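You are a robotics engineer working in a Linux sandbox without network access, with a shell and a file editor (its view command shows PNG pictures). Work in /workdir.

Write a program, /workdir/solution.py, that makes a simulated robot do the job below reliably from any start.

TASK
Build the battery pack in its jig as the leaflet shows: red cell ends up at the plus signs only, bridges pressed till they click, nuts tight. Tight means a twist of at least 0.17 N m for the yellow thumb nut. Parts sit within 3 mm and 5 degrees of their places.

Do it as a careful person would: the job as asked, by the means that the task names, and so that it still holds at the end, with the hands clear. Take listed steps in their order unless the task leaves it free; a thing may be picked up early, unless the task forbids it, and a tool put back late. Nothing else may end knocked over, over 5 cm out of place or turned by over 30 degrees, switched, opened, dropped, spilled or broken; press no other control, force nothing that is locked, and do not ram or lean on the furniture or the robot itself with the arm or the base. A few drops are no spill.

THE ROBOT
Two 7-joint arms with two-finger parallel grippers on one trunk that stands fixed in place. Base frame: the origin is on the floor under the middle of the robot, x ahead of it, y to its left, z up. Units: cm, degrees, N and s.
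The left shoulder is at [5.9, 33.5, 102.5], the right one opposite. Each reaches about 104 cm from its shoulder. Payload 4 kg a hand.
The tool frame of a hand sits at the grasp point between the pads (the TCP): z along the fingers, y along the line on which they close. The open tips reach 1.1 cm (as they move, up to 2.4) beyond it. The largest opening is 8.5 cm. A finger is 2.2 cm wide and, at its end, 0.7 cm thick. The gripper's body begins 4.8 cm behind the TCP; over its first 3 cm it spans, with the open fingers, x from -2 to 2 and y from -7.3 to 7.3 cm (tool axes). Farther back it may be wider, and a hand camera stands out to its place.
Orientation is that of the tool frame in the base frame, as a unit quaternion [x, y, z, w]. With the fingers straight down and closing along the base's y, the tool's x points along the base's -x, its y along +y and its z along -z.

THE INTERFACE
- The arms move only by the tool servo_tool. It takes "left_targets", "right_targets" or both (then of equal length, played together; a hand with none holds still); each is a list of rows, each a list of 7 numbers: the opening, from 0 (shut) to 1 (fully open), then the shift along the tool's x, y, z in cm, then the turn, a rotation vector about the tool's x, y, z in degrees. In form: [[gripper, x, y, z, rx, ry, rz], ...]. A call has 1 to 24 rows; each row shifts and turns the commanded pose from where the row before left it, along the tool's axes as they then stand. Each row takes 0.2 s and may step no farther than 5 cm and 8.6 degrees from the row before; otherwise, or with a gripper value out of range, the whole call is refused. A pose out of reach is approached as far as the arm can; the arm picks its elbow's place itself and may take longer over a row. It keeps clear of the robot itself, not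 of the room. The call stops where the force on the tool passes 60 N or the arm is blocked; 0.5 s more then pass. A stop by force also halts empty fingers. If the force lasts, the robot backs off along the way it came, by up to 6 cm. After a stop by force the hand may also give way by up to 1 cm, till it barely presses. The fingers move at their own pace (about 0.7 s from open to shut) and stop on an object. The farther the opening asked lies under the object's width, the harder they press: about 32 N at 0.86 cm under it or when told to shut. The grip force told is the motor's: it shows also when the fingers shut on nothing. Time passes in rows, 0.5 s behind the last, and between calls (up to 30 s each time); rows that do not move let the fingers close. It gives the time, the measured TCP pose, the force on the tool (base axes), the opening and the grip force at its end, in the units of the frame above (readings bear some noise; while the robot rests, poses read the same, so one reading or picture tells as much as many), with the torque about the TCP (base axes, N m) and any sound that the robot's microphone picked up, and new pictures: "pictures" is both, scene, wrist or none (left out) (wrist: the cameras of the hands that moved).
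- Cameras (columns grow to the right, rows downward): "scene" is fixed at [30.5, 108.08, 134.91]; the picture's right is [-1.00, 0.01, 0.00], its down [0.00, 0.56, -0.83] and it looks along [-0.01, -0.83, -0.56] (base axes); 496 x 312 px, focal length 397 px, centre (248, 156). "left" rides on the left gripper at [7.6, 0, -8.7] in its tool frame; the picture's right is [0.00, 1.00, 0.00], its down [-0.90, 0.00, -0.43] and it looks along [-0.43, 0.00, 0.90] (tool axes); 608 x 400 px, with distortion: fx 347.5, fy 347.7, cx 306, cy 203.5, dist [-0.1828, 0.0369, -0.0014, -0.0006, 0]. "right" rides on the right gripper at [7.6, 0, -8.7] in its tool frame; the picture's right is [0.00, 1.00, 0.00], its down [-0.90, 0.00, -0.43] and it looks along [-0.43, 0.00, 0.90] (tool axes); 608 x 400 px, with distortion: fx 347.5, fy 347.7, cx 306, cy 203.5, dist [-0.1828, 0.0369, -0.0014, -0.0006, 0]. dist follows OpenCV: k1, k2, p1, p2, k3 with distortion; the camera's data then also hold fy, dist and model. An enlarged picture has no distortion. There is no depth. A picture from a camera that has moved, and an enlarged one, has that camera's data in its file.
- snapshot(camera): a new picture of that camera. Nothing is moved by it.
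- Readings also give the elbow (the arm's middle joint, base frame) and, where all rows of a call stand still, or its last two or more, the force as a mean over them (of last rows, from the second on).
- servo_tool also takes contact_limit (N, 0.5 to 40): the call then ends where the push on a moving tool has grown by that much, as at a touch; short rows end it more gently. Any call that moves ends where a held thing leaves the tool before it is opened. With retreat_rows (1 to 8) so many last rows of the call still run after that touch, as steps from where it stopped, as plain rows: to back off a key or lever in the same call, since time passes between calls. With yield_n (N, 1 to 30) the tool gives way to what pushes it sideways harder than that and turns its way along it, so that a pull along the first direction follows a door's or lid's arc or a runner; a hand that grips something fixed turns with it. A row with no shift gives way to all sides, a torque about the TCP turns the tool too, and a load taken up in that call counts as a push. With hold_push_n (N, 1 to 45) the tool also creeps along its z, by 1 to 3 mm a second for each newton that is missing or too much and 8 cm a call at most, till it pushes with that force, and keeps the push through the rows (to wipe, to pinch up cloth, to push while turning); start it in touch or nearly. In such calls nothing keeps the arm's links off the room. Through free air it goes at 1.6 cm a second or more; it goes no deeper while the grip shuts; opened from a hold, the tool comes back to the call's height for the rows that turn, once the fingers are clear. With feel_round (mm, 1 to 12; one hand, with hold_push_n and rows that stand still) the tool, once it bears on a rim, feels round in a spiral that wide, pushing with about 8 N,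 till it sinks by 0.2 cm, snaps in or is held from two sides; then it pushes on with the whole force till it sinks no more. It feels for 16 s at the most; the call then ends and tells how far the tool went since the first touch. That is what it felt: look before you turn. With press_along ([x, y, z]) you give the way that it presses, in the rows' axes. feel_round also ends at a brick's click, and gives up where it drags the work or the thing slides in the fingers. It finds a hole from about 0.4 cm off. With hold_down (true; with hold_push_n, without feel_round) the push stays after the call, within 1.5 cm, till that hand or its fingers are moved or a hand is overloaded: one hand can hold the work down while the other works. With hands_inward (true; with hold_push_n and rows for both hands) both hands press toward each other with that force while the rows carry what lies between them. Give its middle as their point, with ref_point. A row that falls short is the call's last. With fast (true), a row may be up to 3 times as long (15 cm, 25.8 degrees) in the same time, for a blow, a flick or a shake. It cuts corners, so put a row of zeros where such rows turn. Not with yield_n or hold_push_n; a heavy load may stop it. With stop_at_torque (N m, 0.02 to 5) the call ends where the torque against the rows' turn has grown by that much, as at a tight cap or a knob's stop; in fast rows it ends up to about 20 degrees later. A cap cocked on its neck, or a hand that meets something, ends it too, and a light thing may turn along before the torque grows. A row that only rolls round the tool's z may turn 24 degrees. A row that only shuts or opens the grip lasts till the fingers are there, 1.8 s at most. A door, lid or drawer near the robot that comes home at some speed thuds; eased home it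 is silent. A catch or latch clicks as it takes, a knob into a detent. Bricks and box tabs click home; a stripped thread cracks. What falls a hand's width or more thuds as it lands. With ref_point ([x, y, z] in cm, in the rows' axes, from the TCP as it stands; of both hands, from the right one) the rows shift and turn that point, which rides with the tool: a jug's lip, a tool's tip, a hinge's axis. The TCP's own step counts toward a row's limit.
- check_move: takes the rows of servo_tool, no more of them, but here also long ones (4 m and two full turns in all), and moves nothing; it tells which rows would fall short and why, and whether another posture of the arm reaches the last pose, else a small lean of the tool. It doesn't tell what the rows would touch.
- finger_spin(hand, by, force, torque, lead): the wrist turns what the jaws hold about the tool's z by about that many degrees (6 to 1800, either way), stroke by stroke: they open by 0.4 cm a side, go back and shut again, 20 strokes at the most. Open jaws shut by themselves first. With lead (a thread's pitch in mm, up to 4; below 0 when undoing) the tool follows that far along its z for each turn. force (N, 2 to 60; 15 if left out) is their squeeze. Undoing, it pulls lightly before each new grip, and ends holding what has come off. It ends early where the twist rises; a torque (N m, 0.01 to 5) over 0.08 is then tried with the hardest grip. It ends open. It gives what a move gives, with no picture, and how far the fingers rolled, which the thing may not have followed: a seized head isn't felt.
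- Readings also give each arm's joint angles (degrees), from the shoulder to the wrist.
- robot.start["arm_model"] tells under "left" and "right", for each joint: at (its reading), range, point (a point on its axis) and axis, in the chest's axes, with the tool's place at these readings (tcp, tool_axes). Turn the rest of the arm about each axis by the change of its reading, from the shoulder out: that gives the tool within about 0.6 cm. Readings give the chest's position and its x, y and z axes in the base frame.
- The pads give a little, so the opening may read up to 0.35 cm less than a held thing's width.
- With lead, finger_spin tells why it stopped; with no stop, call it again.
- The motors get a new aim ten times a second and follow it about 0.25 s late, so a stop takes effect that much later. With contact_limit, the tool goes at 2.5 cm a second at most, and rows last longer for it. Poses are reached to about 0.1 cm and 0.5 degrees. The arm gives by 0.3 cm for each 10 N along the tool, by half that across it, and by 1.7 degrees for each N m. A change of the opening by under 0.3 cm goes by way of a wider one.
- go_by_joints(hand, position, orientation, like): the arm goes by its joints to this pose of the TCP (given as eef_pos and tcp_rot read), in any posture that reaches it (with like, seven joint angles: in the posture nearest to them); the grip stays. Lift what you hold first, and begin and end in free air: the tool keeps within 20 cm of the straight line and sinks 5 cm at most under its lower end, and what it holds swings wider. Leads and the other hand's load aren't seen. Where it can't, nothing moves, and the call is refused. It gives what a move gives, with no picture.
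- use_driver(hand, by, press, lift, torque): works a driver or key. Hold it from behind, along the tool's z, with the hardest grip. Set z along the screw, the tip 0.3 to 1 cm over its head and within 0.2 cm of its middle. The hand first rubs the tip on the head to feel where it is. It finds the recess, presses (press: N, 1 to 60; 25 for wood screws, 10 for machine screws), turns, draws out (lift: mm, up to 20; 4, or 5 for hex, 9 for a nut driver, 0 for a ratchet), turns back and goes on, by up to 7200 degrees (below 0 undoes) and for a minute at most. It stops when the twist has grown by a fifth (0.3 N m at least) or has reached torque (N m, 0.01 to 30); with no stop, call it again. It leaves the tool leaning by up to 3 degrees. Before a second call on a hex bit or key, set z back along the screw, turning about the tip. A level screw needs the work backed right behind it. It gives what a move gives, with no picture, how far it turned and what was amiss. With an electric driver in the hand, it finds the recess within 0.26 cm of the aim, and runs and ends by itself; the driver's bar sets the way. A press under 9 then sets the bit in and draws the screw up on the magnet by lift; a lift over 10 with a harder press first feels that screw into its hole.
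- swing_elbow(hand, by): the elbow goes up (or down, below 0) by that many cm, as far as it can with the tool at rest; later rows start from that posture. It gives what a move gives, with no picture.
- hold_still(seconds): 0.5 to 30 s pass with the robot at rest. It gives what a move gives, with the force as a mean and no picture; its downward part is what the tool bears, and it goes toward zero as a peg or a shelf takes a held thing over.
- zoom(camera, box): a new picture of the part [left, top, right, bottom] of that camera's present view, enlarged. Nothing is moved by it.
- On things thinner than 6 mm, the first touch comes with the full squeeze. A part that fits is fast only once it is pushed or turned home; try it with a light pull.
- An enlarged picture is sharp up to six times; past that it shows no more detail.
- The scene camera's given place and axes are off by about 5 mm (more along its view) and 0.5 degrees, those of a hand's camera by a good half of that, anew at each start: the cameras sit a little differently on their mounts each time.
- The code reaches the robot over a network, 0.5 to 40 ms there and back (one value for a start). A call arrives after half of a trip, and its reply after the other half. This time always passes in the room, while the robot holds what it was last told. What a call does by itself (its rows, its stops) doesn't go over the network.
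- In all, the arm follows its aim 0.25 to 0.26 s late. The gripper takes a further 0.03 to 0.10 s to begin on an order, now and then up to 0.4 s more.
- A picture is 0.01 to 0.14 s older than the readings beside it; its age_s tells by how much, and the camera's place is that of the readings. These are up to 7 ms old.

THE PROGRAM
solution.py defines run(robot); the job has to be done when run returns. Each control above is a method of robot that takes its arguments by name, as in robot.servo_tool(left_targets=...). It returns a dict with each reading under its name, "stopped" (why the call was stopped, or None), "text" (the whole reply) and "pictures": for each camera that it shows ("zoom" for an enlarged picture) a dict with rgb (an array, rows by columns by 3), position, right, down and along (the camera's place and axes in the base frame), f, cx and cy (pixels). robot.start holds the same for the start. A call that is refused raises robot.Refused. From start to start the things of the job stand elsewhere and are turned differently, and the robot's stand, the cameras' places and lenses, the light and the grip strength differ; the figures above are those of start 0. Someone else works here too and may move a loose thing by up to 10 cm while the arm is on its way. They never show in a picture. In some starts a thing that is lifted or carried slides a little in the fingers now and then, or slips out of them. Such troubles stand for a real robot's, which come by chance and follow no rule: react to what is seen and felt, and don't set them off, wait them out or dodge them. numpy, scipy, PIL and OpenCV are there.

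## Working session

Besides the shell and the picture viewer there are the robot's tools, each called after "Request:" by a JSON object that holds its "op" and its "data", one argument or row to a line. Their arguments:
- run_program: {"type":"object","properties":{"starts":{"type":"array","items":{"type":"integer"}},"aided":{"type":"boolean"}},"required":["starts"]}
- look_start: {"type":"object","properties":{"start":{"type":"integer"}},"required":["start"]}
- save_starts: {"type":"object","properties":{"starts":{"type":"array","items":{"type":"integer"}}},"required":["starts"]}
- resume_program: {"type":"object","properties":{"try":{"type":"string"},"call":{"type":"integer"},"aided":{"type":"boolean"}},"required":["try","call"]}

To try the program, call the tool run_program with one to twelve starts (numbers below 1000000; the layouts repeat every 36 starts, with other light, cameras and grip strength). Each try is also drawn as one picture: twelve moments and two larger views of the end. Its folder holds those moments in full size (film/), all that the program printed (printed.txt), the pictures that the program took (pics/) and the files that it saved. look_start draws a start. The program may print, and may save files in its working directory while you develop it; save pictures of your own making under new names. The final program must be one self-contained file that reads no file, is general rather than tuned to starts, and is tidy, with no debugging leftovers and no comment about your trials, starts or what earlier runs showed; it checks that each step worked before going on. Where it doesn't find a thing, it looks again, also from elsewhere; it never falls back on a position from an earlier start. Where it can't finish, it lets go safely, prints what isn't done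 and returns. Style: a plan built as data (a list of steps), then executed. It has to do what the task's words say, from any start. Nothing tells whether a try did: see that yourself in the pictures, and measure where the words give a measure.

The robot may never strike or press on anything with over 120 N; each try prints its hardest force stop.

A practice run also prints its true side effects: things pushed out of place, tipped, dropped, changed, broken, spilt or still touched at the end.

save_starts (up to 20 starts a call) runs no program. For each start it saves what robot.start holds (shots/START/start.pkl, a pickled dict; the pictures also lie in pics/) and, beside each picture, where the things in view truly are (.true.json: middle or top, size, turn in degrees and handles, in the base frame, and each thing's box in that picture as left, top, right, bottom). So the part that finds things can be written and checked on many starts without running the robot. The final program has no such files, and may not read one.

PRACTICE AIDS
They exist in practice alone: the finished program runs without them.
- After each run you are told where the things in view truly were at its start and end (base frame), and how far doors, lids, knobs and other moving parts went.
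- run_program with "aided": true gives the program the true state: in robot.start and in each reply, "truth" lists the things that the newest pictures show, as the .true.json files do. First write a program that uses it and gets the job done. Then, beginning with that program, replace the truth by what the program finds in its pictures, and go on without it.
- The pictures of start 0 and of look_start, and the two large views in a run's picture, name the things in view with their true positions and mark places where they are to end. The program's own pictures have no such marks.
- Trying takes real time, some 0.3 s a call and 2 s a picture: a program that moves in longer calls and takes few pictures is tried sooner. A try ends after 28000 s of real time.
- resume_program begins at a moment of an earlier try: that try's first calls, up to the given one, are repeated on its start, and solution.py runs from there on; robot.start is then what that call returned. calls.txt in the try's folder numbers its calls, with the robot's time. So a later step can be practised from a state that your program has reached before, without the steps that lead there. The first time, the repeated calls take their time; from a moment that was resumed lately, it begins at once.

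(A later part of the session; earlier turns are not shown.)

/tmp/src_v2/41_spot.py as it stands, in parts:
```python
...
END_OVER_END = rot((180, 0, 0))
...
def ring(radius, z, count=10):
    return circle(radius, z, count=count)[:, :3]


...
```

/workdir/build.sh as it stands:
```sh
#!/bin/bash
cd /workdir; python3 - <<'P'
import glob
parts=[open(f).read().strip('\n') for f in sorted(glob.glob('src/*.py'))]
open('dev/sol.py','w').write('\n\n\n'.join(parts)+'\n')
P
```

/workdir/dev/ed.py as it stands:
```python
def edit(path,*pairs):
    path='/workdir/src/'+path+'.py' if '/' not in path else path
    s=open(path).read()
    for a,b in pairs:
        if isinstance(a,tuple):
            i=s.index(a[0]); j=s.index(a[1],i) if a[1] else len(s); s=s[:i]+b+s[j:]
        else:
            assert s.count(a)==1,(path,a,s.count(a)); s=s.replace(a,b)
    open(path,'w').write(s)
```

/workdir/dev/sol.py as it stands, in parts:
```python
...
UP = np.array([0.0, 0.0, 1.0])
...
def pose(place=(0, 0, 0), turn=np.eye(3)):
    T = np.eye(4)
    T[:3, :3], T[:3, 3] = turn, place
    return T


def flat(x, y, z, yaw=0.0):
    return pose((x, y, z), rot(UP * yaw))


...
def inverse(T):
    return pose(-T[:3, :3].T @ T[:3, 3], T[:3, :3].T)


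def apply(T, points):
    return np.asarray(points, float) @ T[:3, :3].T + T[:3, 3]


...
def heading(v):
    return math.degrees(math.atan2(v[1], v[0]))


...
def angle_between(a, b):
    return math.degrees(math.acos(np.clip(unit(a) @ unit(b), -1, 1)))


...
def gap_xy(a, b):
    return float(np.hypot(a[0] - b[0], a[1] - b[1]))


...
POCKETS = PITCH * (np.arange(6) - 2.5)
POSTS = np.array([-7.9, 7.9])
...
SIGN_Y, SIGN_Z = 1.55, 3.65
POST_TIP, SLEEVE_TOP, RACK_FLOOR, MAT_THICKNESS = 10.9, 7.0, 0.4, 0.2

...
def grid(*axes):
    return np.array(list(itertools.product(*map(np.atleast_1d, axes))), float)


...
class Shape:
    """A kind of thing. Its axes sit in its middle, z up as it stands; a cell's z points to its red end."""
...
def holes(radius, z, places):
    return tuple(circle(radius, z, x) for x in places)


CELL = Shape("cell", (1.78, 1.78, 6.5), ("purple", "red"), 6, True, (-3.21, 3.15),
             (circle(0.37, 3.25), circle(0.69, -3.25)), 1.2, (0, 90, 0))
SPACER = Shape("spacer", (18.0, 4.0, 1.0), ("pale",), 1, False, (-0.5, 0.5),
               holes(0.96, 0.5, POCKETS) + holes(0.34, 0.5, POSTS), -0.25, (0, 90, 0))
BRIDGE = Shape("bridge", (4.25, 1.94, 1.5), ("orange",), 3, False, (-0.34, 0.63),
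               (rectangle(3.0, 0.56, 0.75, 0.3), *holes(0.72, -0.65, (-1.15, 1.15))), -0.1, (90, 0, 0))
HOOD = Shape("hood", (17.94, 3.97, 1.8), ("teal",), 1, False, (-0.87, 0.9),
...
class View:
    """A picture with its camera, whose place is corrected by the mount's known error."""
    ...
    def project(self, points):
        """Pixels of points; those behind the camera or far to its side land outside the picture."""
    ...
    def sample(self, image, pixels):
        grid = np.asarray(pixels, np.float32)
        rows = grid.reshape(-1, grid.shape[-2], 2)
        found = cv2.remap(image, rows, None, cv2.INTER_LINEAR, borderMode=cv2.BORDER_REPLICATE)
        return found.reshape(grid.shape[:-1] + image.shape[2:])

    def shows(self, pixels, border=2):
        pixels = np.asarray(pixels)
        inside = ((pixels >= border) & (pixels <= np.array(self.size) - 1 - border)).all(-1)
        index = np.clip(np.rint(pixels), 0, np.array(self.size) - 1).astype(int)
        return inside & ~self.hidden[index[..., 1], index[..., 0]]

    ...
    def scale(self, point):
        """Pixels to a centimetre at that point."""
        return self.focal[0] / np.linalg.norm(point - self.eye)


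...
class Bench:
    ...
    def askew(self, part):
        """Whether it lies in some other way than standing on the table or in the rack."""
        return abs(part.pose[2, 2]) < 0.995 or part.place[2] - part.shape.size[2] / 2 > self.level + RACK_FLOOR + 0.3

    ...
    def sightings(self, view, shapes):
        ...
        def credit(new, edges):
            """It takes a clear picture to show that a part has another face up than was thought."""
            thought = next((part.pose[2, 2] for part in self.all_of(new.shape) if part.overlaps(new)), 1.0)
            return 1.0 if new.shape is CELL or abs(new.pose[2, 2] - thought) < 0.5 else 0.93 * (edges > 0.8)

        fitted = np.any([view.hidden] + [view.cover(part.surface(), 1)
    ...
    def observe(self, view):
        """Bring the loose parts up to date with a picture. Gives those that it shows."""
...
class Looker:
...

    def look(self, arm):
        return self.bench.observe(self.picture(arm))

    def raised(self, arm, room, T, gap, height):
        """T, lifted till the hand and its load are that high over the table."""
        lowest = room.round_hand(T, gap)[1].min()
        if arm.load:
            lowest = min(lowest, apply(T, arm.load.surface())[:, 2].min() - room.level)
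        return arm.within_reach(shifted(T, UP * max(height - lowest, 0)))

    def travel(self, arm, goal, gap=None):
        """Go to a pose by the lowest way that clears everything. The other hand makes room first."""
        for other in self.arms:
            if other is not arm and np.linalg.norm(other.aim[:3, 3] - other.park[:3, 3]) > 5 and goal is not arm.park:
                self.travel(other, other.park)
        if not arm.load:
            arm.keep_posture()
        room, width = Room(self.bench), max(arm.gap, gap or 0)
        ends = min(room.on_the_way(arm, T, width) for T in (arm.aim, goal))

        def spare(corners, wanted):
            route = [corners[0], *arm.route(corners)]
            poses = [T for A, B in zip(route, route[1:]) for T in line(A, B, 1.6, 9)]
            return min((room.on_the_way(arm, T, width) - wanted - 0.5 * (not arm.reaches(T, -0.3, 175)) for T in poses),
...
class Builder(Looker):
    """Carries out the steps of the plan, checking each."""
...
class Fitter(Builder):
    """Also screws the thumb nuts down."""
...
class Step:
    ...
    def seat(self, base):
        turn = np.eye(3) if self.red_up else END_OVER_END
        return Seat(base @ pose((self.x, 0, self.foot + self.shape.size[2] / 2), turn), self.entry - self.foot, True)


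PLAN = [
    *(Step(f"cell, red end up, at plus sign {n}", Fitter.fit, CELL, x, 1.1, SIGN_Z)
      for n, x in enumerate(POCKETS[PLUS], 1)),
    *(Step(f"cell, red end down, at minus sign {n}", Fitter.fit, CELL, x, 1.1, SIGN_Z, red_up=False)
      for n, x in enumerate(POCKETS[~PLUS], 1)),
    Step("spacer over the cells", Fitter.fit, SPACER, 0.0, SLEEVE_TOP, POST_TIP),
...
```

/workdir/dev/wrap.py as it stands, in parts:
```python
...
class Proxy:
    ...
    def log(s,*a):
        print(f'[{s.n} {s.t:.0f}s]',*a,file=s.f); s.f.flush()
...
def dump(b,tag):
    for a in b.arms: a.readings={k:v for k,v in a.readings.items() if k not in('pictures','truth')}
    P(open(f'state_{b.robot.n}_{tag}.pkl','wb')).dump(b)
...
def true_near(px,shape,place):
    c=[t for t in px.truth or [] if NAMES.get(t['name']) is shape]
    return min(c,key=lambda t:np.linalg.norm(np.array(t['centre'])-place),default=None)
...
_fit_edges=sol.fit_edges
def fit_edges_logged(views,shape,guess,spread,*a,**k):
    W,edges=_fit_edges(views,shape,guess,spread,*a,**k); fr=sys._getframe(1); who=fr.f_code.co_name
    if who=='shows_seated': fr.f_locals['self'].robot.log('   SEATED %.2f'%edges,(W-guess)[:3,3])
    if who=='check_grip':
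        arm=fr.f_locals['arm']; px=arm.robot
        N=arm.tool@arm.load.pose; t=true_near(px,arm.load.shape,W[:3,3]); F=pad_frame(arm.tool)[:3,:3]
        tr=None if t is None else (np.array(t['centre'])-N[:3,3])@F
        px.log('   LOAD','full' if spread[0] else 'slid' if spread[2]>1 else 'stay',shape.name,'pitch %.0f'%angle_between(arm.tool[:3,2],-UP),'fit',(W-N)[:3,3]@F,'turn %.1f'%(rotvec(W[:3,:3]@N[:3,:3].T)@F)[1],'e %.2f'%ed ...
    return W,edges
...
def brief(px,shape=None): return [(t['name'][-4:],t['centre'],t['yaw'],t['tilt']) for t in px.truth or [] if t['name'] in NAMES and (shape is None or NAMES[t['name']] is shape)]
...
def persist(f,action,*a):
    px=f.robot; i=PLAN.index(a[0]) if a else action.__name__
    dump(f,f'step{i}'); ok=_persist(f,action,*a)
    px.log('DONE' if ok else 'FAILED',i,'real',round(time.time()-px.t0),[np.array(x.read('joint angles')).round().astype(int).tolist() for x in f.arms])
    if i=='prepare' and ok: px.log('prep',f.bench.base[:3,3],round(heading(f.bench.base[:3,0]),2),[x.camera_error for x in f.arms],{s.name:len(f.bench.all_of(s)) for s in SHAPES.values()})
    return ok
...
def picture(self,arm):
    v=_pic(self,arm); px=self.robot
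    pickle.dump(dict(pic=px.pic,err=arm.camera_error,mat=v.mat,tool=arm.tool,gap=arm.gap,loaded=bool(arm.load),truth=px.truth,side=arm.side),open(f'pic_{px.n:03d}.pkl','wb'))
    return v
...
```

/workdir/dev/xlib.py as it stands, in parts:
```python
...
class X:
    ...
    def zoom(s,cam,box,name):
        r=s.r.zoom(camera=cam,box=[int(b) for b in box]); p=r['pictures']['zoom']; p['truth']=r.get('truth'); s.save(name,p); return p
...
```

```bash
cd /workdir && cp -r src /tmp/src_v3 && grep -n "def ring" -A4 src/41_spot.py && python - <<'E'
import sys; sys.path.insert(0,'dev')
from ed import edit
edit('15_parts',
("""SPACER = Shape("spacer", (18.0, 4.0, 1.0), ("pale",), 1, False, (-0.5, 0.5),
               holes(0.96, 0.5, POCKETS) + holes(0.34, 0.5, POSTS), -0.25, (0, 90, 0))
""","""SPACER = Shape("spacer", (18.0, 4.0, 1.0), ("pale",), 1, False, (-0.5, 0.5),
               holes(0.96, 0.5, POCKETS) + holes(0.34, 0.5, POSTS) + holes(0.97, -0.5, POCKETS)
               + holes(0.4, -0.5, POSTS), -0.25, (0, 90, 0))
"""),
("POST_TIP, SLEEVE_TOP,","""SPACER_MOUTHS = 0.37, 0.45  # a post's hole opens wider on the spacer's underside; nothing else tells its faces apart
POST_TIP, SLEEVE_TOP,"""))
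edit('40_fit',(("def fit_edges","def fit_edges"),'''def circle_strength(view, T, radius):
    """How clearly a circle of this radius shows in the level plane of a pose, within 3 mm of its middle."""
    steps = np.arange(-0.3, 0.3, 0.015)
    rings = (apply(T, grid(steps, steps, 0)[:, None] + ring(radius + off, 0, 32)) for off in (-0.02, 0.02))
    inner, outer = (np.log(view.sample(view.even, view.project(points)) + 0.08) for points in rings)
    change = np.linalg.norm(outer - inner, axis=-1)
    return (change / (change + 0.06)).mean(1).max()


'''))
edit('50_bench',("""            return 1.0 if new.shape is CELL or abs(new.pose[2, 2] - thought) < 0.5 else 0.93 * (edges > 0.8)
""","""            clear = edges > 0.8 and new.shape is not SPACER
            return 1.0 if new.shape is CELL or abs(new.pose[2, 2] - thought) < 0.5 else 0.93 * clear
"""))
edit('70_looking',("""    def look(self, arm):
        return self.bench.observe(self.picture(arm))
""",'''    def look(self, arm):
        """Bring the loose parts up to date with a new picture. Gives those that it shows."""
        view = self.picture(arm)
        shown = self.bench.observe(view)
        for part in shown:
            if part.shape is SPACER and not self.bench.askew(part):
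                self.read_face(arm, view, part)
        return shown

    def read_face(self, arm, view, spacer):
        """See which face of the spacer is up, from an enlarged picture of a post's hole."""
        level = flat(*spacer.place, heading(spacer.pose[:3, 0]))
        mouths = [level @ pose((x, 0, SPACER.size[2] / 2)) for x in POSTS]
        mouth = min(mouths, key=lambda T: gap_xy(T[:3, 3], view.eye))
        pixels = view.project(apply(mouth, ring(0.8, 0)))
        if view.shows(pixels).all():
            box = [*np.floor(pixels.min(0)).tolist(), *np.ceil(pixels.max(0)).tolist()]
            close = View(self.robot.zoom(camera=arm.side, box=box)["pictures"]["zoom"], mat=view.mat)
            narrow, wide = (circle_strength(close, view.given @ inverse(view.camera) @ mouth, radius)
                            for radius in SPACER_MOUTHS)
            if abs(narrow - wide) > 0.1:
                spacer.pose = level if narrow > wide else level @ pose(turn=END_OVER_END)
'''))
E
grep -n "self.look(\|END_OVER_END =" src/*.py; ./build.sh; cat > dev/facetest.py <<'E'
import sys; sys.path.insert(0,'/workdir/dev')
from wrap import *
state=dict(lie=True,n=0)
_cs=sol.circle_strength
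def cs(view,T,radius):
    s=_cs(view,T,radius); f=sys._getframe(2); me=f.f_locals['self']; px=me.robot
    if radius==SPACER_MOUTHS[0]:
        prof=[round(float(_cs(view,T,r)),2) for r in np.arange(0.31,0.52,0.02)]
        t=true_near(px,SPACER,T[:3,3]); v=f.f_locals['view']
        px.log('   FACE true',t and t['tilt'],'scale %.0f inc %.0f'%(v.scale(T[:3,3]),angle_between(v.eye-T[:3,3],UP)),prof,'lie' if state['lie'] else '')
        pickle.dump(dict(pic=px.pic,T=T,mat=v.mat,tilt=t and t['tilt'],scale=v.scale(T[:3,3])),open(f'face_{px.n:03d}.pkl','wb'))
    return -s if state['lie'] else s
sol.circle_strength=cs
_take=Builder.take
def take(self,way):
    _take(self,way)
    if way.part.shape is SPACER: state['lie']=False
    self.robot.log('   TOOK',way.part.shape.name,'zz %.2f'%way.part.pose[2,2],'->',way.seat.pose[:3,3],'zz %.2f'%way.seat.pose[2,2])
Builder.take=take
def run(robot):
    sol.print=lambda *a: (px.log('PRINT',*a), print(str(a[0])[:70]))
    px=Proxy(robot); f=Fitter(px)
    sol.persist(f,Fitter.prepare); print(sol.persist(f,PLAN[6].action,PLAN[6]))
    print(brief(px,SPACER))
E
cat > solution.py <<'E'
import sys; sys.path.insert(0,'/workdir/dev')
from facetest import run
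E
```

```text
32:def ring(radius, z, count=10):
33-    return circle(radius, z, count=count)[:, :3]
34-
35-
36-def bar_rest(shape, *more):
src/41_spot.py:5:END_OVER_END = rot((180, 0, 0))
src/80_building.py:43:        if way.part not in self.look(way.arm):
```

Request:
{"op": "run_program", "data": {
  "starts": [241,242,243,244,245,246],
  "aided": true
}}

```text
start 241: the program ran to its end; ended at 2029 s after 1040 calls; force stops 0; side effects: pack comb on the floor; picture: runs/048_start241/film.png
truly, at the start (base frame, cm): purple cell middle [64.4, 30.9, 77.4], turned 51.0 degrees; purple cell middle [75.3, 29.3, 77.8], turned -135.0 degrees; purple cell middle [61.8, 15.4, 77.4], turned -63.0 degrees; purple cell middle [71.4, 25.4, 77.8], turned -135.0 degrees; purple cell middle [59.1, 23.0, 77.4], turned -69.0 degrees; purple cell middle [69.4, 23.4, 77.8], turned -135.0 degrees; cell spacer middle [46.5, 10.3, 74.7], turned -160.0 degrees; pack hood middle [52.7, 2.6, 75.1], turned -134.0 degrees; link bridge middle [78.7, 22.4, 74.9], turned 46.0 degrees; link bridge middle [93.7, 24.6, 74.7], turned 56.0 degrees; link bridge middle [94.1, 5.5, 74.9], turned -44.0 degrees; yellow thumb nut middle [60.3, -14.7, 74.9], turned 47.0 degrees; yellow thumb nut middle [70.0, -5.8, 74.9], turned 29.0 degrees; pack base middle [68.6, 4.2, 79.9], turned -135.0 degrees
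truly, at the end (base frame, cm): purple cell middle [64.4, 30.9, 77.4], turned 51.0 degrees; purple cell middle [75.3, 29.3, 77.8], turned -135.0 degrees; purple cell middle [61.8, 15.4, 77.4], turned -63.0 degrees; purple cell middle [71.4, 25.4, 77.8], turned -135.0 degrees; purple cell middle [59.1, 23.0, 77.4], turned -69.0 degrees; purple cell middle [69.4, 23.4, 77.8], turned -135.0 degrees; cell spacer middle [27.2, 39.7, 0.5], turned -3.0 degrees; pack hood middle [52.7, 2.6, 75.1], turned -134.0 degrees; link bridge middle [78.7, 22.4, 74.9], turned 46.0 degrees; link bridge middle [93.7, 24.6, 74.7], turned 56.0 degrees; link bridge middle [94.1, 5.5, 74.9], turned -44.0 degrees; yellow thumb nut middle [60.3, -14.7, 74.9], turned 47.0 degrees; yellow thumb nut middle [70.0, -5.8, 74.9], turned 29.0 degrees; pack base middle [68.6, 4.2, 79.9], turned -135.0 degrees
Trouble: no spacer is to be found.
Trouble: no spacer is to be found.
Trouble: no spacer is to be found.
Trouble: no spacer is to be found.
Trouble: no spacer is to be found.
Trouble: no spacer is to be found.
Trouble: no spacer is to be found.
Trouble: no spacer is to be found.
Trouble: no spacer is to be found.
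Trouble: no spacer is to be found.
False
[('acer', [27.2, 39.7, 0.5], -3.0, 180)]

start 242: the program ran to its end; ended at 2206 s after 1103 calls; force stops 0; side effects: pack comb on the floor; picture: runs/048_start242/film.png
truly, at the start (base frame, cm): purple cell middle [58.4, 6.3, 77.4], turned -30.0 degrees; purple cell middle [37.5, 19.0, 77.8], turned -90.0 degrees; purple cell middle [31.0, 0.5, 77.4], turned 27.0 degrees; purple cell middle [37.5, 13.4, 77.8], turned -90.0 degrees; purple cell middle [28.5, 4.5, 77.4], turned -56.0 degrees; purple cell middle [37.5, 10.6, 77.8], turned -90.0 degrees; cell spacer middle [30.2, -16.3, 74.7], turned -85.0 degrees; pack hood middle [39.9, -12.9, 75.1], turned -98.0 degrees; link bridge middle [43.6, 24.4, 74.8], turned 8.0 degrees; link bridge middle [51.9, 17.4, 74.9], turned -43.0 degrees; link bridge middle [62.5, 14.1, 74.9], turned -29.0 degrees; yellow thumb nut middle [51.0, -24.9, 74.9], turned 170.0 degrees; yellow thumb nut middle [55.6, -19.5, 74.9], turned -54.0 degrees; pack base middle [50.5, -3.5, 79.9], turned -90.0 degrees
truly, at the end (base frame, cm): purple cell middle [58.4, 6.3, 77.4], turned -30.0 degrees; purple cell middle [37.5, 19.0, 77.8], turned -90.0 degrees; purple cell middle [32.1, -24.1, 77.4], turned 11.0 degrees; purple cell middle [37.5, 13.4, 77.8], turned -90.0 degrees; purple cell middle [28.5, 4.5, 77.4], turned -56.0 degrees; purple cell middle [37.5, 10.6, 77.8], turned -90.0 degrees; cell spacer middle [32.2, -19.8, 0.5], turned 50.0 degrees; pack hood middle [36.1, -19.2, 75.1], turned -99.0 degrees; link bridge middle [51.9, 17.4, 74.9], turned -43.0 degrees; link bridge middle [62.5, 14.1, 74.9], turned -29.0 degrees; yellow thumb nut middle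 [51.0, -24.9, 74.9], turned 170.0 degrees; yellow thumb nut middle [55.6, -19.5, 74.9], turned -54.0 degrees; blue speaker cell middle [57.9, 60.5, 75.7], turned -90.0 degrees; speaker shell middle [57.5, 82.0, 76.6], turned -90.0 degrees; parts board middle [62.0, 60.5, 74.9], turned -90.0 degrees; amplifier board middle [59.9, 50.5, 77.3], turned -90.0 degrees
Trouble: the spacer can't be brought to the pack.
Trouble: no spacer is to be found.
Trouble: no spacer is to be found.
Trouble: no spacer is to be found.
Trouble: no spacer is to be found.
Trouble: no spacer is to be found.
Trouble: no spacer is to be found.
Trouble: no spacer is to be found.
Trouble: no spacer is to be found.
Trouble: no spacer is to be found.
False
[('acer', [32.2, -19.8, 0.5], 50.0, 180)]

start 243: the program ran to its end; ended at 2549 s after 1142 calls; force stops 0; side effects: pack comb on the floor; picture: runs/048_start243/film.png
truly, at the start (base frame, cm): purple cell middle [42.0, 26.5, 77.2], turned 78.0 degrees; purple cell middle [37.5, 19.0, 77.8], turned -90.0 degrees; purple cell middle [53.9, 12.2, 77.4], turned 42.0 degrees; purple cell middle [37.5, 13.4, 77.8], turned -90.0 degrees; purple cell middle [28.4, 0.1, 77.4], turned 91.0 degrees; purple cell middle [37.5, 10.6, 77.8], turned -90.0 degrees; cell spacer middle [30.1, -17.6, 74.7], turned 114.0 degrees; pack hood middle [39.8, -12.6, 75.1], turned -92.0 degrees; link bridge middle [49.4, 13.2, 74.9], turned -84.0 degrees; link bridge middle [58.7, 6.8, 74.9], turned -19.0 degrees; link bridge middle [53.9, 23.4, 74.9], turned -87.0 degrees; yellow thumb nut middle [59.4, -14.2, 74.9], turned 70.0 degrees; yellow thumb nut middle [61.7, -24.7, 74.9], turned 74.0 degrees; pack base middle [50.5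, -3.5, 79.9], turned -90.0 degrees; leaflet middle [80.0, -4.5, 87.5], turned -86.0 degrees
truly, at the end (base frame, cm): purple cell middle [42.0, 26.5, 77.2], turned 78.0 degrees; purple cell middle [37.5, 19.0, 77.8], turned -90.0 degrees; purple cell middle [53.9, 12.2, 77.4], turned 42.0 degrees; purple cell middle [37.5, 13.4, 77.8], turned -90.0 degrees; purple cell middle [28.4, 0.1, 77.4], turned 91.0 degrees; purple cell middle [37.5, 10.6, 77.8], turned -90.0 degrees; cell spacer middle [22.1, -64.2, 0.5], turned 158.0 degrees; pack hood middle [32.0, -12.0, 75.1], turned -90.0 degrees; link bridge middle [49.4, 13.2, 74.9], turned -84.0 degrees; link bridge middle [58.7, 6.8, 74.9], turned -19.0 degrees; link bridge middle [53.9, 23.4, 74.9], turned -87.0 degrees; yellow thumb nut middle [59.4, -14.2, 74.9], turned 70.0 degrees; yellow thumb nut middle [61.7, -24.7, 74.9], turned 74.0 degrees; pack base middle [50.5, -3.5, 79.9], turned -90.0 degrees
Trouble: the spacer can't be brought to the pack.
Trouble: the spacer can't be brought to the pack.
Trouble: the spacer can't be brought to the pack.
Trouble: the spacer can't be brought to the pack.
Trouble: the spacer can't be brought to the pack.
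Trouble: no spacer is to be found.
Trouble: no spacer is to be found.
Trouble: no spacer is to be found.
Trouble: no spacer is to be found.
Trouble: no spacer is to be found.
False
[('acer', [22.1, -64.2, 0.5], 158.0, 180)]

start 244: the program ran to its end; ended at 103 s after 64 calls; force stops 0; side effects: none; picture: runs/048_start244/film.png
truly, at the start (base frame, cm): purple cell middle [72.1, 28.6, 77.2], turned 40.0 degrees; purple cell middle [68.2, 22.3, 77.8], turned -135.0 degrees; purple cell middle [49.6, 4.6, 77.4], turned -48.0 degrees; purple cell middle [64.3, 18.3, 77.8], turned -135.0 degrees; purple cell middle [59.4, 6.4, 77.4], turned 170.0 degrees; purple cell middle [62.3, 16.3, 77.8], turned -135.0 degrees; cell spacer middle [43.8, 8.5, 74.7], turned -146.0 degrees; pack hood middle [43.4, -7.3, 75.1], turned -131.0 degrees; link bridge middle [74.7, 14.8, 74.9], turned -150.0 degrees; link bridge middle [76.4, 9.4, 74.9], turned -110.0 degrees; link bridge middle [85.5, 2.7, 74.9], turned -148.0 degrees; yellow thumb nut middle [62.2, -12.4, 74.9], turned 113.0 degrees; yellow thumb nut middle [49.2, -13.9, 74.9], turned -54.0 degrees; leaflet middle [73.7, -21.9, 87.5], turned -129.0 degrees; pack base middle [61.5, -2.8, 79.9], turned -135.0 degrees
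truly, at the end (base frame, cm): purple cell middle [72.1, 28.6, 77.2], turned 40.0 degrees; purple cell middle [68.2, 22.3, 77.8], turned -135.0 degrees; purple cell middle [49.6, 4.6, 77.4], turned -48.0 degrees; purple cell middle [64.3, 18.3, 77.8], turned -135.0 degrees; purple cell middle [59.4, 6.4, 77.4], turned 170.0 degrees; purple cell middle [62.3, 16.3, 77.8], turned -135.0 degrees; cell spacer middle [61.6, -2.8, 81.7], turned -135.0 degrees; pack hood middle [43.4, -7.3, 75.1], turned -131.0 degrees; link bridge middle [74.7, 14.8, 74.9], turned -150.0 degrees; link bridge middle [76.4, 9.4, 74.9], turned -110.0 degrees; link bridge middle [85.5, 2.7, 74.9], turned -148.0 degrees; yellow thumb nut middle [62.2, -12.4, 74.9], turned 113.0 degrees; yellow thumb nut middle [49.2, -13.9, 74.9], turned -54.0 degrees; pack base middle [61.5, -2.8, 79.9], turned -135.0 degrees; leaflet middle [73.7, -21.9, 87.5], turned -129.0 degrees
True
[('acer', [61.6, -2.8, 81.7], -135.0, 0)]

start 245: the program ran to its end; ended at 2487 s after 1050 calls; force stops 0; side effects: none; picture: runs/048_start245/film.png
truly, at the start (base frame, cm): purple cell middle [72.2, 20.9, 77.2], turned -152.0 degrees; purple cell middle [68.2, 15.2, 77.8], turned -135.0 degrees; purple cell middle [66.7, 2.3, 77.4], turned -140.0 degrees; purple cell middle [64.3, 11.2, 77.8], turned -135.0 degrees; purple cell middle [61.8, -1.7, 77.4], turned -44.0 degrees; purple cell middle [62.3, 9.3, 77.8], turned -135.0 degrees; cell spacer middle [34.3, -9.4, 74.7], turned -132.0 degrees; pack hood middle [43.8, -10.9, 75.1], turned -145.0 degrees; link bridge middle [74.3, 13.0, 74.9], turned -32.0 degrees; link bridge middle [81.3, 9.2, 74.9], turned 62.0 degrees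; link bridge middle [89.0, 4.6, 74.7], turned 69.0 degrees; yellow thumb nut middle [43.7, -21.4, 74.9], turned -73.0 degrees; yellow thumb nut middle [70.0, -14.2, 74.9], turned -87.0 degrees; pack base middle [61.5, -9.9, 79.9], turned -135.0 degrees; leaflet middle [77.0, -31.6, 87.5], turned -140.0 degrees
truly, at the end (base frame, cm): purple cell middle [72.2, 20.9, 77.2], turned -152.0 degrees; purple cell middle [68.2, 15.2, 77.8], turned -135.0 degrees; purple cell middle [66.7, 2.3, 77.4], turned -140.0 degrees; purple cell middle [64.3, 11.2, 77.8], turned -135.0 degrees; purple cell middle [61.8, -1.7, 77.4], turned -44.0 degrees; purple cell middle [62.3, 9.3, 77.8], turned -135.0 degrees; cell spacer middle [17.5, 4.5, 6.6], turned 88.0 degrees; pack hood middle [60.1, -24.0, 75.1], turned -150.0 degrees; link bridge middle [74.3, 13.0, 74.9], turned -32.0 degrees; link bridge middle [81.3, 9.2, 74.9], turned 62.0 degrees; link bridge middle [89.0, 4.6, 74.7], turned 69.0 degrees; yellow thumb nut middle [43.7, -21.4, 74.9], turned -73.0 degrees; yellow thumb nut middle [70.0, -14.2, 74.9], turned -87.0 degrees; pack base middle [61.5, -9.9, 79.9], turned -135.0 degrees
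Trouble: the spacer can't be brought to the pack.
Trouble: the spacer can't be brought to the pack.
Trouble: the spacer can't be brought to the pack.
Trouble: no spacer is to be found.
Trouble: no spacer is to be found.
Trouble: no spacer is to be found.
Trouble: no spacer is to be found.
Trouble: no spacer is to be found.
Trouble: no spacer is to be found.
Trouble: no spacer is to be found.
False
[('acer', [17.5, 4.5, 6.6], 88.0, 90)]

start 246: the program ran to its end; ended at 2343 s after 1154 calls; force stops 0; side effects: pack comb on the floor; picture: runs/048_start246/film.png
truly, at the start (base frame, cm): purple cell middle [72.7, 16.8, 77.4], turned -166.0 degrees; purple cell middle [68.2, 22.3, 77.8], turned -135.0 degrees; purple cell middle [58.2, 22.3, 77.4], turned -73.0 degrees; purple cell middle [64.3, 18.3, 77.8], turned -135.0 degrees; purple cell middle [54.3, 7.4, 77.4], turned -99.0 degrees; purple cell middle [62.3, 16.3, 77.8], turned -135.0 degrees; cell spacer middle [36.1, 0.1, 74.7], turned -114.0 degrees; pack hood middle [47.0, -5.0, 75.1], turned -124.0 degrees; link bridge middle [74.3, 23.7, 74.8], turned 139.0 degrees; link bridge middle [81.5, 3.2, 74.9], turned -159.0 degrees; link bridge middle [73.7, 7.2, 74.9], turned 40.0 degrees; yellow thumb nut middle [49.9, -16.2, 74.9], turned 50.0 degrees; yellow thumb nut middle [58.6, -18.4, 74.9], turned 32.0 degrees; pack base middle [61.5, -2.8, 79.9], turned -135.0 degrees; leaflet middle [77.0, -24.0, 87.5], turned -126.0 degrees
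truly, at the end (base frame, cm): purple cell middle [72.7, 16.8, 77.4], turned -166.0 degrees; purple cell middle [68.2, 22.3, 77.8], turned -135.0 degrees; purple cell middle [58.2, 22.3, 77.4], turned -73.0 degrees; purple cell middle [64.3, 18.3, 77.8], turned -135.0 degrees; purple cell middle [54.3, 7.4, 77.4], turned -99.0 degrees; purple cell middle [62.3, 16.3, 77.8], turned -135.0 degrees; cell spacer middle [24.6, 7.1, 4.4], turned -176.0 degrees; pack hood middle [47.0, -5.0, 75.1], turned -124.0 degrees; link bridge middle [74.3, 23.7, 74.8], turned 139.0 degrees; link bridge middle [81.5, 3.2, 74.9], turned -159.0 degrees; link bridge middle [73.7, 7.2, 74.9], turned 40.0 degrees; yellow thumb nut middle [49.9, -16.2, 74.9], turned 50.0 degrees; yellow thumb nut middle [58.6, -18.4, 74.9], turned 32.0 degrees; pack base middle [61.5, -2.8, 79.9], turned -135.0 degrees
Trouble: no spacer is to be found.
Trouble: no spacer is to be found.
Trouble: no spacer is to be found.
Trouble: no spacer is to be found.
Trouble: no spacer is to be found.
Trouble: no spacer is to be found.
Trouble: no spacer is to be found.
Trouble: no spacer is to be found.
Trouble: no spacer is to be found.
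Trouble: no spacer is to be found.
False
[('acer', [24.6, 7.1, 4.4], -176.0, 155)]
```

```bash
cd /workdir; for s in 241 242 244 246; do echo == $s; grep -E "FACE|TOOK|TROUBLE|AFTER DROP|LOAD (stay|full)" runs/048_start$s/log.txt | head -22 | cut -c1-190; done
```

```text
== 241
[49 85s]    FACE true 0 scale 22 inc 3 [0.97, 0.97, 0.9, 0.9, 0.9, 0.89, 0.49, 0.48, 0.44, 0.41, 0.39] lie
[54 126s]    FACE true 0 scale 20 inc 12 [0.84, 0.95, 0.94, 0.89, 0.92, 0.92, 0.5, 0.45, 0.41, 0.4, 0.37] lie
[58 130s]    FACE true 0 scale 25 inc 15 [0.81, 0.95, 0.94, 0.88, 0.92, 0.91, 0.51, 0.45, 0.41, 0.4, 0.37] lie
[85 201s]    FACE true 0 scale 22 inc 2 [0.97, 0.97, 0.92, 0.9, 0.91, 0.9, 0.49, 0.46, 0.44, 0.41, 0.4] lie
[89 235s]    FACE true 0 scale 21 inc 14 [0.85, 0.95, 0.94, 0.89, 0.92, 0.91, 0.49, 0.45, 0.42, 0.4, 0.37] lie
[93 238s]    FACE true 0 scale 28 inc 17 [0.82, 0.95, 0.94, 0.89, 0.93, 0.89, 0.49, 0.45, 0.42, 0.4, 0.37] lie
[101 278s]    FACE true 5 scale 21 inc 12 [0.85, 0.95, 0.93, 0.89, 0.91, 0.87, 0.5, 0.46, 0.42, 0.39, 0.38] lie
[105 282s]    FACE true 5 scale 28 inc 18 [0.85, 0.95, 0.92, 0.88, 0.92, 0.8, 0.51, 0.45, 0.42, 0.39, 0.37] lie
[207 501s] TROUBLE no spacer is to be found
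[306 689s] TROUBLE no spacer is to be found
[395 853s] TROUBLE no spacer is to be found
[484 1016s] TROUBLE no spacer is to be found
[574 1180s] TROUBLE no spacer is to be found
[664 1344s] TROUBLE no spacer is to be found
[760 1521s] TROUBLE no spacer is to be found
[860 1702s] TROUBLE no spacer is to be found
[950 1866s] TROUBLE no spacer is to be found
== 242
[63 100s]    FACE true 0 scale 23 inc 5 [0.97, 0.96, 0.9, 0.9, 0.92, 0.91, 0.51, 0.46, 0.44, 0.42, 0.4] lie
[69 141s]    FACE true 0 scale 21 inc 28 [0.83, 0.92, 0.92, 0.83, 0.93, 0.9, 0.52, 0.45, 0.42, 0.4, 0.37] lie
[73 144s]    FACE true 0 scale 25 inc 36 [0.76, 0.92, 0.91, 0.83, 0.93, 0.92, 0.54, 0.46, 0.43, 0.4, 0.39] lie
[83 192s]    FACE true 0 scale 22 inc 15 [0.84, 0.94, 0.92, 0.87, 0.92, 0.92, 0.49, 0.43, 0.4, 0.38, 0.37] lie
[95 244s]    FACE true 0 scale 20 inc 27 [0.88, 0.95, 0.93, 0.84, 0.87, 0.85, 0.52, 0.47, 0.42, 0.4, 0.37] lie
[99 247s]    FACE true 0 scale 26 inc 35 [0.82, 0.94, 0.92, 0.81, 0.8, 0.77, 0.54, 0.49, 0.44, 0.42, 0.41] lie
[107 283s]    FACE true 0 scale 17 inc 13 [0.29, 0.28, 0.29, 0.29, 0.28, 0.28, 0.29, 0.29, 0.28, 0.28, 0.29] lie
[111 287s]    FACE true 0 scale 20 inc 16 [0.36, 0.34, 0.34, 0.34, 0.34, 0.33, 0.34, 0.33, 0.33, 0.33, 0.33] lie
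[115 292s]    TOOK cell zz 1.00 -> [ 28.   -24.    77.48] zz 1.00
[118 296s]    LOAD stay cell pitch 0 fit [-0.    0.02  0.02] turn 0.0 e 0.99 true [-0.02 -0.01 -0.05] 0
[118 296s]    LOAD full cell pitch 0 fit [-0.01  0.02  0.03] turn -0.2 e 0.99 true [-0.02 -0.01 -0.05] 0
[129 346s]    FACE true 0 scale 22 inc 15 [0.25, 0.25, 0.26, 0.26, 0.26, 0.26, 0.26, 0.26, 0.28, 0.27, 0.28] lie
[158 412s]    FACE true 5 scale 23 inc 5 [0.97, 0.95, 0.9, 0.91, 0.93, 0.89, 0.47, 0.44, 0.42, 0.4, 0.4] lie
[164 442s]    FACE true 5 scale 15 inc 30 [0.87, 0.96, 0.95, 0.85, 0.91, 0.86, 0.58, 0.48, 0.43, 0.39, 0.37] lie
[171 452s]    TOOK cell zz 1.00 -> [ 32.   -24.    77.48] zz 1.00
[174 454s]    LOAD stay cell pitch 0 fit [-0.    0.05  0.06] turn -0.0 e 0.99 true [-0.06 -0.05 -0.01] 1
[174 454s]    LOAD full cell pitch 0 fit [0.03 0.05 0.02] turn 0.1 e 0.99 true [-0.06 -0.05 -0.01] 1
[179 461s] TROUBLE the spacer can't be brought to the pack
[185 496s]    FACE true 5 scale 23 inc 13 [0.83, 0.94, 0.94, 0.87, 0.89, 0.9, 0.54, 0.45, 0.42, 0.39, 0.36] lie
[189 500s]    FACE true 5 scale 30 inc 18 [0.81, 0.95, 0.95, 0.88, 0.91, 0.9, 0.54, 0.45, 0.41, 0.38, 0.36] lie
[313 750s] TROUBLE no spacer is to be found
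[413 937s] TROUBLE no spacer is to be found
== 244
[54 88s]    TOOK spacer zz 1.00 -> [61.49 -2.85 81.65] zz 1.00
[57 93s]    LOAD stay spacer pitch 0 fit [-0.   -0.07  0.07] turn 0.0 e 0.92 true [0.01 0.02 0.03] 1
[57 93s]    LOAD full spacer pitch 0 fit [ 0.01 -0.07 -0.01] turn -0.6 e 0.93 true [0.01 0.02 0.03] 1
== 246
[66 104s]    FACE true 0 scale 21 inc 1 [0.96, 0.97, 0.9, 0.91, 0.92, 0.91, 0.51, 0.47, 0.44, 0.42, 0.41] lie
[70 137s]    FACE true 0 scale 20 inc 12 [0.9, 0.93, 0.89, 0.88, 0.9, 0.89, 0.5, 0.46, 0.43, 0.41, 0.39] lie
[74 140s]    FACE true 0 scale 26 inc 15 [0.87, 0.93, 0.91, 0.87, 0.9, 0.89, 0.5, 0.46, 0.43, 0.41, 0.39] lie
[100 208s]    FACE true 0 scale 21 inc 0 [0.93, 0.97, 0.92, 0.91, 0.92, 0.91, 0.51, 0.46, 0.44, 0.43, 0.41] lie
[106 251s]    FACE true 0 scale 19 inc 28 [0.83, 0.94, 0.92, 0.83, 0.92, 0.89, 0.56, 0.49, 0.46, 0.44, 0.42] lie
[110 254s]    FACE true 0 scale 23 inc 34 [0.84, 0.94, 0.92, 0.82, 0.92, 0.9, 0.56, 0.49, 0.49, 0.46, 0.44] lie
[138 330s]    FACE true 0 scale 21 inc 0 [0.95, 0.97, 0.92, 0.9, 0.92, 0.91, 0.5, 0.46, 0.44, 0.42, 0.39] lie
[142 363s]    FACE true 0 scale 20 inc 14 [0.83, 0.95, 0.94, 0.89, 0.92, 0.9, 0.5, 0.44, 0.4, 0.39, 0.36] lie
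[146 366s]    FACE true 0 scale 26 inc 18 [0.81, 0.95, 0.94, 0.88, 0.92, 0.91, 0.48, 0.44, 0.4, 0.39, 0.36] lie
[154 406s]    FACE true 0 scale 21 inc 9 [0.91, 0.95, 0.93, 0.9, 0.92, 0.91, 0.5, 0.45, 0.41, 0.39, 0.38] lie
[158 409s]    FACE true 0 scale 26 inc 17 [0.81, 0.95, 0.93, 0.87, 0.92, 0.9, 0.49, 0.44, 0.41, 0.38, 0.37] lie
[187 482s]    FACE true 5 scale 21 inc 4 [0.93, 0.97, 0.94, 0.9, 0.89, 0.92, 0.58, 0.51, 0.49, 0.47, 0.47] lie
[191 516s]    FACE true 5 scale 20 inc 12 [0.84, 0.94, 0.94, 0.87, 0.91, 0.91, 0.55, 0.48, 0.45, 0.42, 0.4] lie
[195 520s]    FACE true 5 scale 26 inc 17 [0.82, 0.95, 0.95, 0.88, 0.91, 0.89, 0.54, 0.49, 0.45, 0.42, 0.41] lie
[298 743s] TROUBLE no spacer is to be found
[392 922s] TROUBLE no spacer is to be found
[487 1102s] TROUBLE no spacer is to be found
[585 1286s] TROUBLE no spacer is to be found
[680 1461s] TROUBLE no spacer is to be found
[771 1628s] TROUBLE no spacer is to be found
[866 1806s] TROUBLE no spacer is to be found
[961 1984s] TROUBLE no spacer is to be found
```

```bash
cd /workdir && sed -n '/^\[47 /,/^\[112 /p' runs/048_start241/log.txt | cut -c1-230
```

```text
(no output)
```

```bash
cd /workdir && awk -F'[][ ]' '$2>=45 && $2<=112' runs/048_start241/log.txt | cut -c1-220
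```

```text
[45 80s] approach>travel>travel r servo_ 18  [34.88, -63.97, 107.96] F [0.7, 0.6, 0.0] M [-0.05, 0.05, 0.03] g 8.49 0.0 
[46 84s] approach>travel l servo_ 17  [46.2, 10.42, 82.38] F [0.3, -0.2, -0.2] M [0.03, -0.02, -0.01] g 5.34 0.0 
[48 85s] approach>follow_part>look snapshot left pic 14
[49 85s] approach>follow_part>look>read_face zoom left pic 15
[49 85s]    FACE true 0 scale 22 inc 3 [0.97, 0.97, 0.9, 0.9, 0.9, 0.89, 0.49, 0.48, 0.44, 0.41, 0.39] lie
[50 120s] approach>travel>travel l servo_ 19  [35.08, 63.96, 107.94] F [0.2, 0.2, -0.5] M [0.03, 0.0, -0.01] g 5.34 0.1 
[51 125s] approach>travel r servo_ 20  [48.04, 6.84, 82.7] F [1.1, -0.1, -0.4] M [-0.02, -0.02, 0.01] g 0.01 32.1 
[53 126s] approach>follow_part>look snapshot right pic 16
[54 126s] approach>follow_part>look>read_face zoom right pic 17
[54 126s]    FACE true 0 scale 20 inc 12 [0.84, 0.95, 0.94, 0.89, 0.92, 0.92, 0.5, 0.45, 0.41, 0.4, 0.37] lie
[55 129s] approach r servo_ 3 {'contact_limit': 6} [48.03, 6.83, 78.76] F [-1.1, -0.5, 0.2] M [0.01, 0.02, -0.02] g 0.01 32.4 
[57 130s] approach>follow_part>look snapshot right pic 18
[58 130s] approach>follow_part>look>read_face zoom right pic 19
[58 130s]    FACE true 0 scale 25 inc 15 [0.81, 0.95, 0.94, 0.88, 0.92, 0.91, 0.51, 0.45, 0.41, 0.4, 0.37] lie
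[59 132s] shove r servo_ 4 {'contact_limit': 4} [47.96, 6.9, 76.97] F [0.0, -0.1, -0.3] M [0.02, 0.03, -0.01] g 0.01 32.2 
[60 134s] shove r servo_ 8 {'contact_limit': 6} [46.49, 10.54, 77.01] F [-0.2, -0.4, 0.4] M [-0.01, 0.01, 0.01] g 0.01 31.8 
[61 135s] shove r servo_ 1  [46.67, 10.21, 76.98] F [0.1, 0.6, -0.2] M [0.0, -0.01, 0.03] g 0.01 31.9 
[62 136s] shove r servo_ 6  [46.65, 10.18, 81.95] F [0.0, -0.6, -0.1] M [-0.01, 0.01, 0.0] g 0.01 32.3 
[63 168s] approach>travel r servo_ 7  [46.42, 10.6, 82.59] F [0.3, 0.7, -0.1] M [0.02, 0.01, -0.01] g 0.01 31.9 
[65 170s] approach>follow_part>look snapshot right pic 20
[66 175s] approach>stock>hunt>tour>view_at>travel>travel r servo_ 23  [34.94, -63.88, 108.31] F [-0.3, -0.5, 0.0] M [0.01, 0.01, 0.02] g 0.01 32.4 
[67 179s] approach>stock>hunt>tour>view_at>travel l servo_ 15  [52.2, 10.55, 97.98] F [-0.1, 0.0, 0.9] M [-0.04, -0.01, 0.01] g 8.52 0.1 
[69 180s] approach>stock>hunt>tour>view_at snapshot left pic 21
[70 184s] approach>stock>hunt>examine>views_round>view_at>travel l servo_ 15  [43.4, 10.62, 88.67] F [0.3, -0.1, -0.1] M [0.0, 0.0, 0.02] g 8.52 0.0 
[72 185s] approach>stock>hunt>examine>views_round>view_at snapshot left pic 22
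[73 188s] approach>stock>hunt>examine>views_round>view_at>travel l servo_ 12  [47.24, 10.25, 88.72] F [0.2, 0.2, 0.0] M [-0.01, 0.01, 0.01] g 8.52 0.1 
[75 189s] approach>stock>hunt>examine>views_round>view_at snapshot left pic 23
[76 192s] approach>stock>hunt>examine>views_round>view_at>travel l servo_ 10  [48.63, 13.37, 88.66] F [-0.5, 0.3, -0.3] M [0.03, 0.0, 0.0] g 8.52 0.0 
[78 193s] approach>stock>hunt>examine>views_round>view_at snapshot left pic 24
[79 196s] approach>stock>hunt>examine>views_round>view_at>travel l servo_ 12  [45.84, 16.13, 88.57] F [0.1, 0.4, 0.6] M [-0.03, -0.03, 0.02] g 8.52 0.1 
[81 197s] approach>stock>hunt>examine>views_round>view_at snapshot left pic 25
[82 200s] approach>travel l servo_ 11  [45.59, 12.9, 82.52] F [0.6, 0.1, 0.5] M [0.0, -0.01, 0.02] g 5.3 0.1 
[84 201s] approach>follow_part>look snapshot left pic 26
[85 201s] approach>follow_part>look>read_face zoom left pic 27
[85 201s]    FACE true 0 scale 22 inc 2 [0.97, 0.97, 0.92, 0.9, 0.91, 0.9, 0.49, 0.46, 0.44, 0.41, 0.4] lie
[86 234s] approach>travel l servo_ 7  [46.85, 9.35, 82.76] F [0.0, -0.7, -0.5] M [0.01, 0.02, 0.02] g 0.0 32.1 
[88 235s] approach>follow_part>look snapshot left pic 28
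[89 235s] approach>follow_part>look>read_face zoom left pic 29
[89 235s]    FACE true 0 scale 21 inc 14 [0.85, 0.95, 0.94, 0.89, 0.92, 0.91, 0.49, 0.45, 0.42, 0.4, 0.37] lie
[90 237s] approach l servo_ 3 {'contact_limit': 6} [46.9, 9.47, 78.72] F [-0.4, -1.1, 0.2] M [0.0, -0.03, -0.01] g 0.0 32.5 
[92 238s] approach>follow_part>look snapshot left pic 30
[93 238s] approach>follow_part>look>read_face zoom left pic 31
[93 238s]    FACE true 0 scale 28 inc 17 [0.82, 0.95, 0.94, 0.89, 0.93, 0.89, 0.49, 0.45, 0.42, 0.4, 0.37] lie
[94 240s] shove l servo_ 4 {'contact_limit': 4} [46.94, 9.5, 76.97] F [-0.7, -0.3, 0.2] M [0.03, 0.01, -0.01] g 0.0 32.6 
[95 242s] shove l servo_ 8 {'contact_limit': 6} [45.35, 13.24, 76.97] F [0.1, -1.3, -0.1] M [-0.01, -0.01, -0.01] g 0.0 32.2 
[96 243s] shove l servo_ 1  [45.62, 12.84, 76.95] F [0.4, 0.5, -0.4] M [0.01, 0.0, 0.0] g 0.0 32.2 
[97 245s] shove l servo_ 6  [45.66, 12.78, 81.96] F [-0.6, -0.5, -0.9] M [0.01, 0.03, 0.03] g 0.0 32.3 
[98 277s] approach>travel l servo_ 7  [45.29, 13.29, 82.71] F [0.3, -0.5, -0.6] M [-0.01, 0.04, -0.03] g 0.0 31.5 
[100 278s] approach>follow_part>look snapshot left pic 32
[101 278s] approach>follow_part>look>read_face zoom left pic 33
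[101 278s]    FACE true 5 scale 21 inc 12 [0.85, 0.95, 0.93, 0.89, 0.91, 0.87, 0.5, 0.46, 0.42, 0.39, 0.38] lie
[102 281s] approach l servo_ 3 {'contact_limit': 6} [45.54, 12.63, 78.72] F [0.0, -0.2, 0.1] M [0.01, -0.02, -0.05] g 0.0 32.1 
[104 282s] approach>follow_part>look snapshot left pic 34
[105 282s] approach>follow_part>look>read_face zoom left pic 35
[105 282s]    FACE true 5 scale 28 inc 18 [0.85, 0.95, 0.92, 0.88, 0.92, 0.8, 0.51, 0.45, 0.42, 0.39, 0.37] lie
[106 284s] shove l servo_ 4 {'contact_limit': 4} [45.57, 12.56, 76.9] F [0.6, 0.8, -0.2] M [-0.01, 0.0, 0.01] g 0.0 32.5 
[107 286s] shove l servo_ 9 {'contact_limit': 6} [44.12, 16.32, 76.99] F [-0.2, 1.0, 0.1] M [0.0, 0.03, 0.03] g 0.0 32.0 heard: thud
[108 287s] shove l servo_ 1  [44.24, 15.99, 76.94] F [-0.7, 0.2, 0.4] M [-0.02, 0.0, 0.02] g 0.0 32.4 
[109 288s] shove l servo_ 5  [44.31, 15.98, 81.92] F [-1.1, -0.7, 0.8] M [0.03, 0.0, 0.02] g 0.0 31.9 
[110 322s] approach>travel>travel l servo_ 18  [34.86, 64.02, 107.87] F [0.9, -0.4, 0.7] M [0.01, -0.04, 0.0] g 0.0 32.2 
[111 328s] approach>travel r servo_ 24  [43.94, 17.02, 84.27] F [-0.6, -0.1, -0.1] M [0.02, -0.01, 0.0] g 0.01 31.6 
[112 329s] approach>travel r servo_ 2  [43.93, 16.97, 82.83] F [-0.2, -0.7, -0.4] M [0.01, 0.01, 0.04] g 0.01 31.9 
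```

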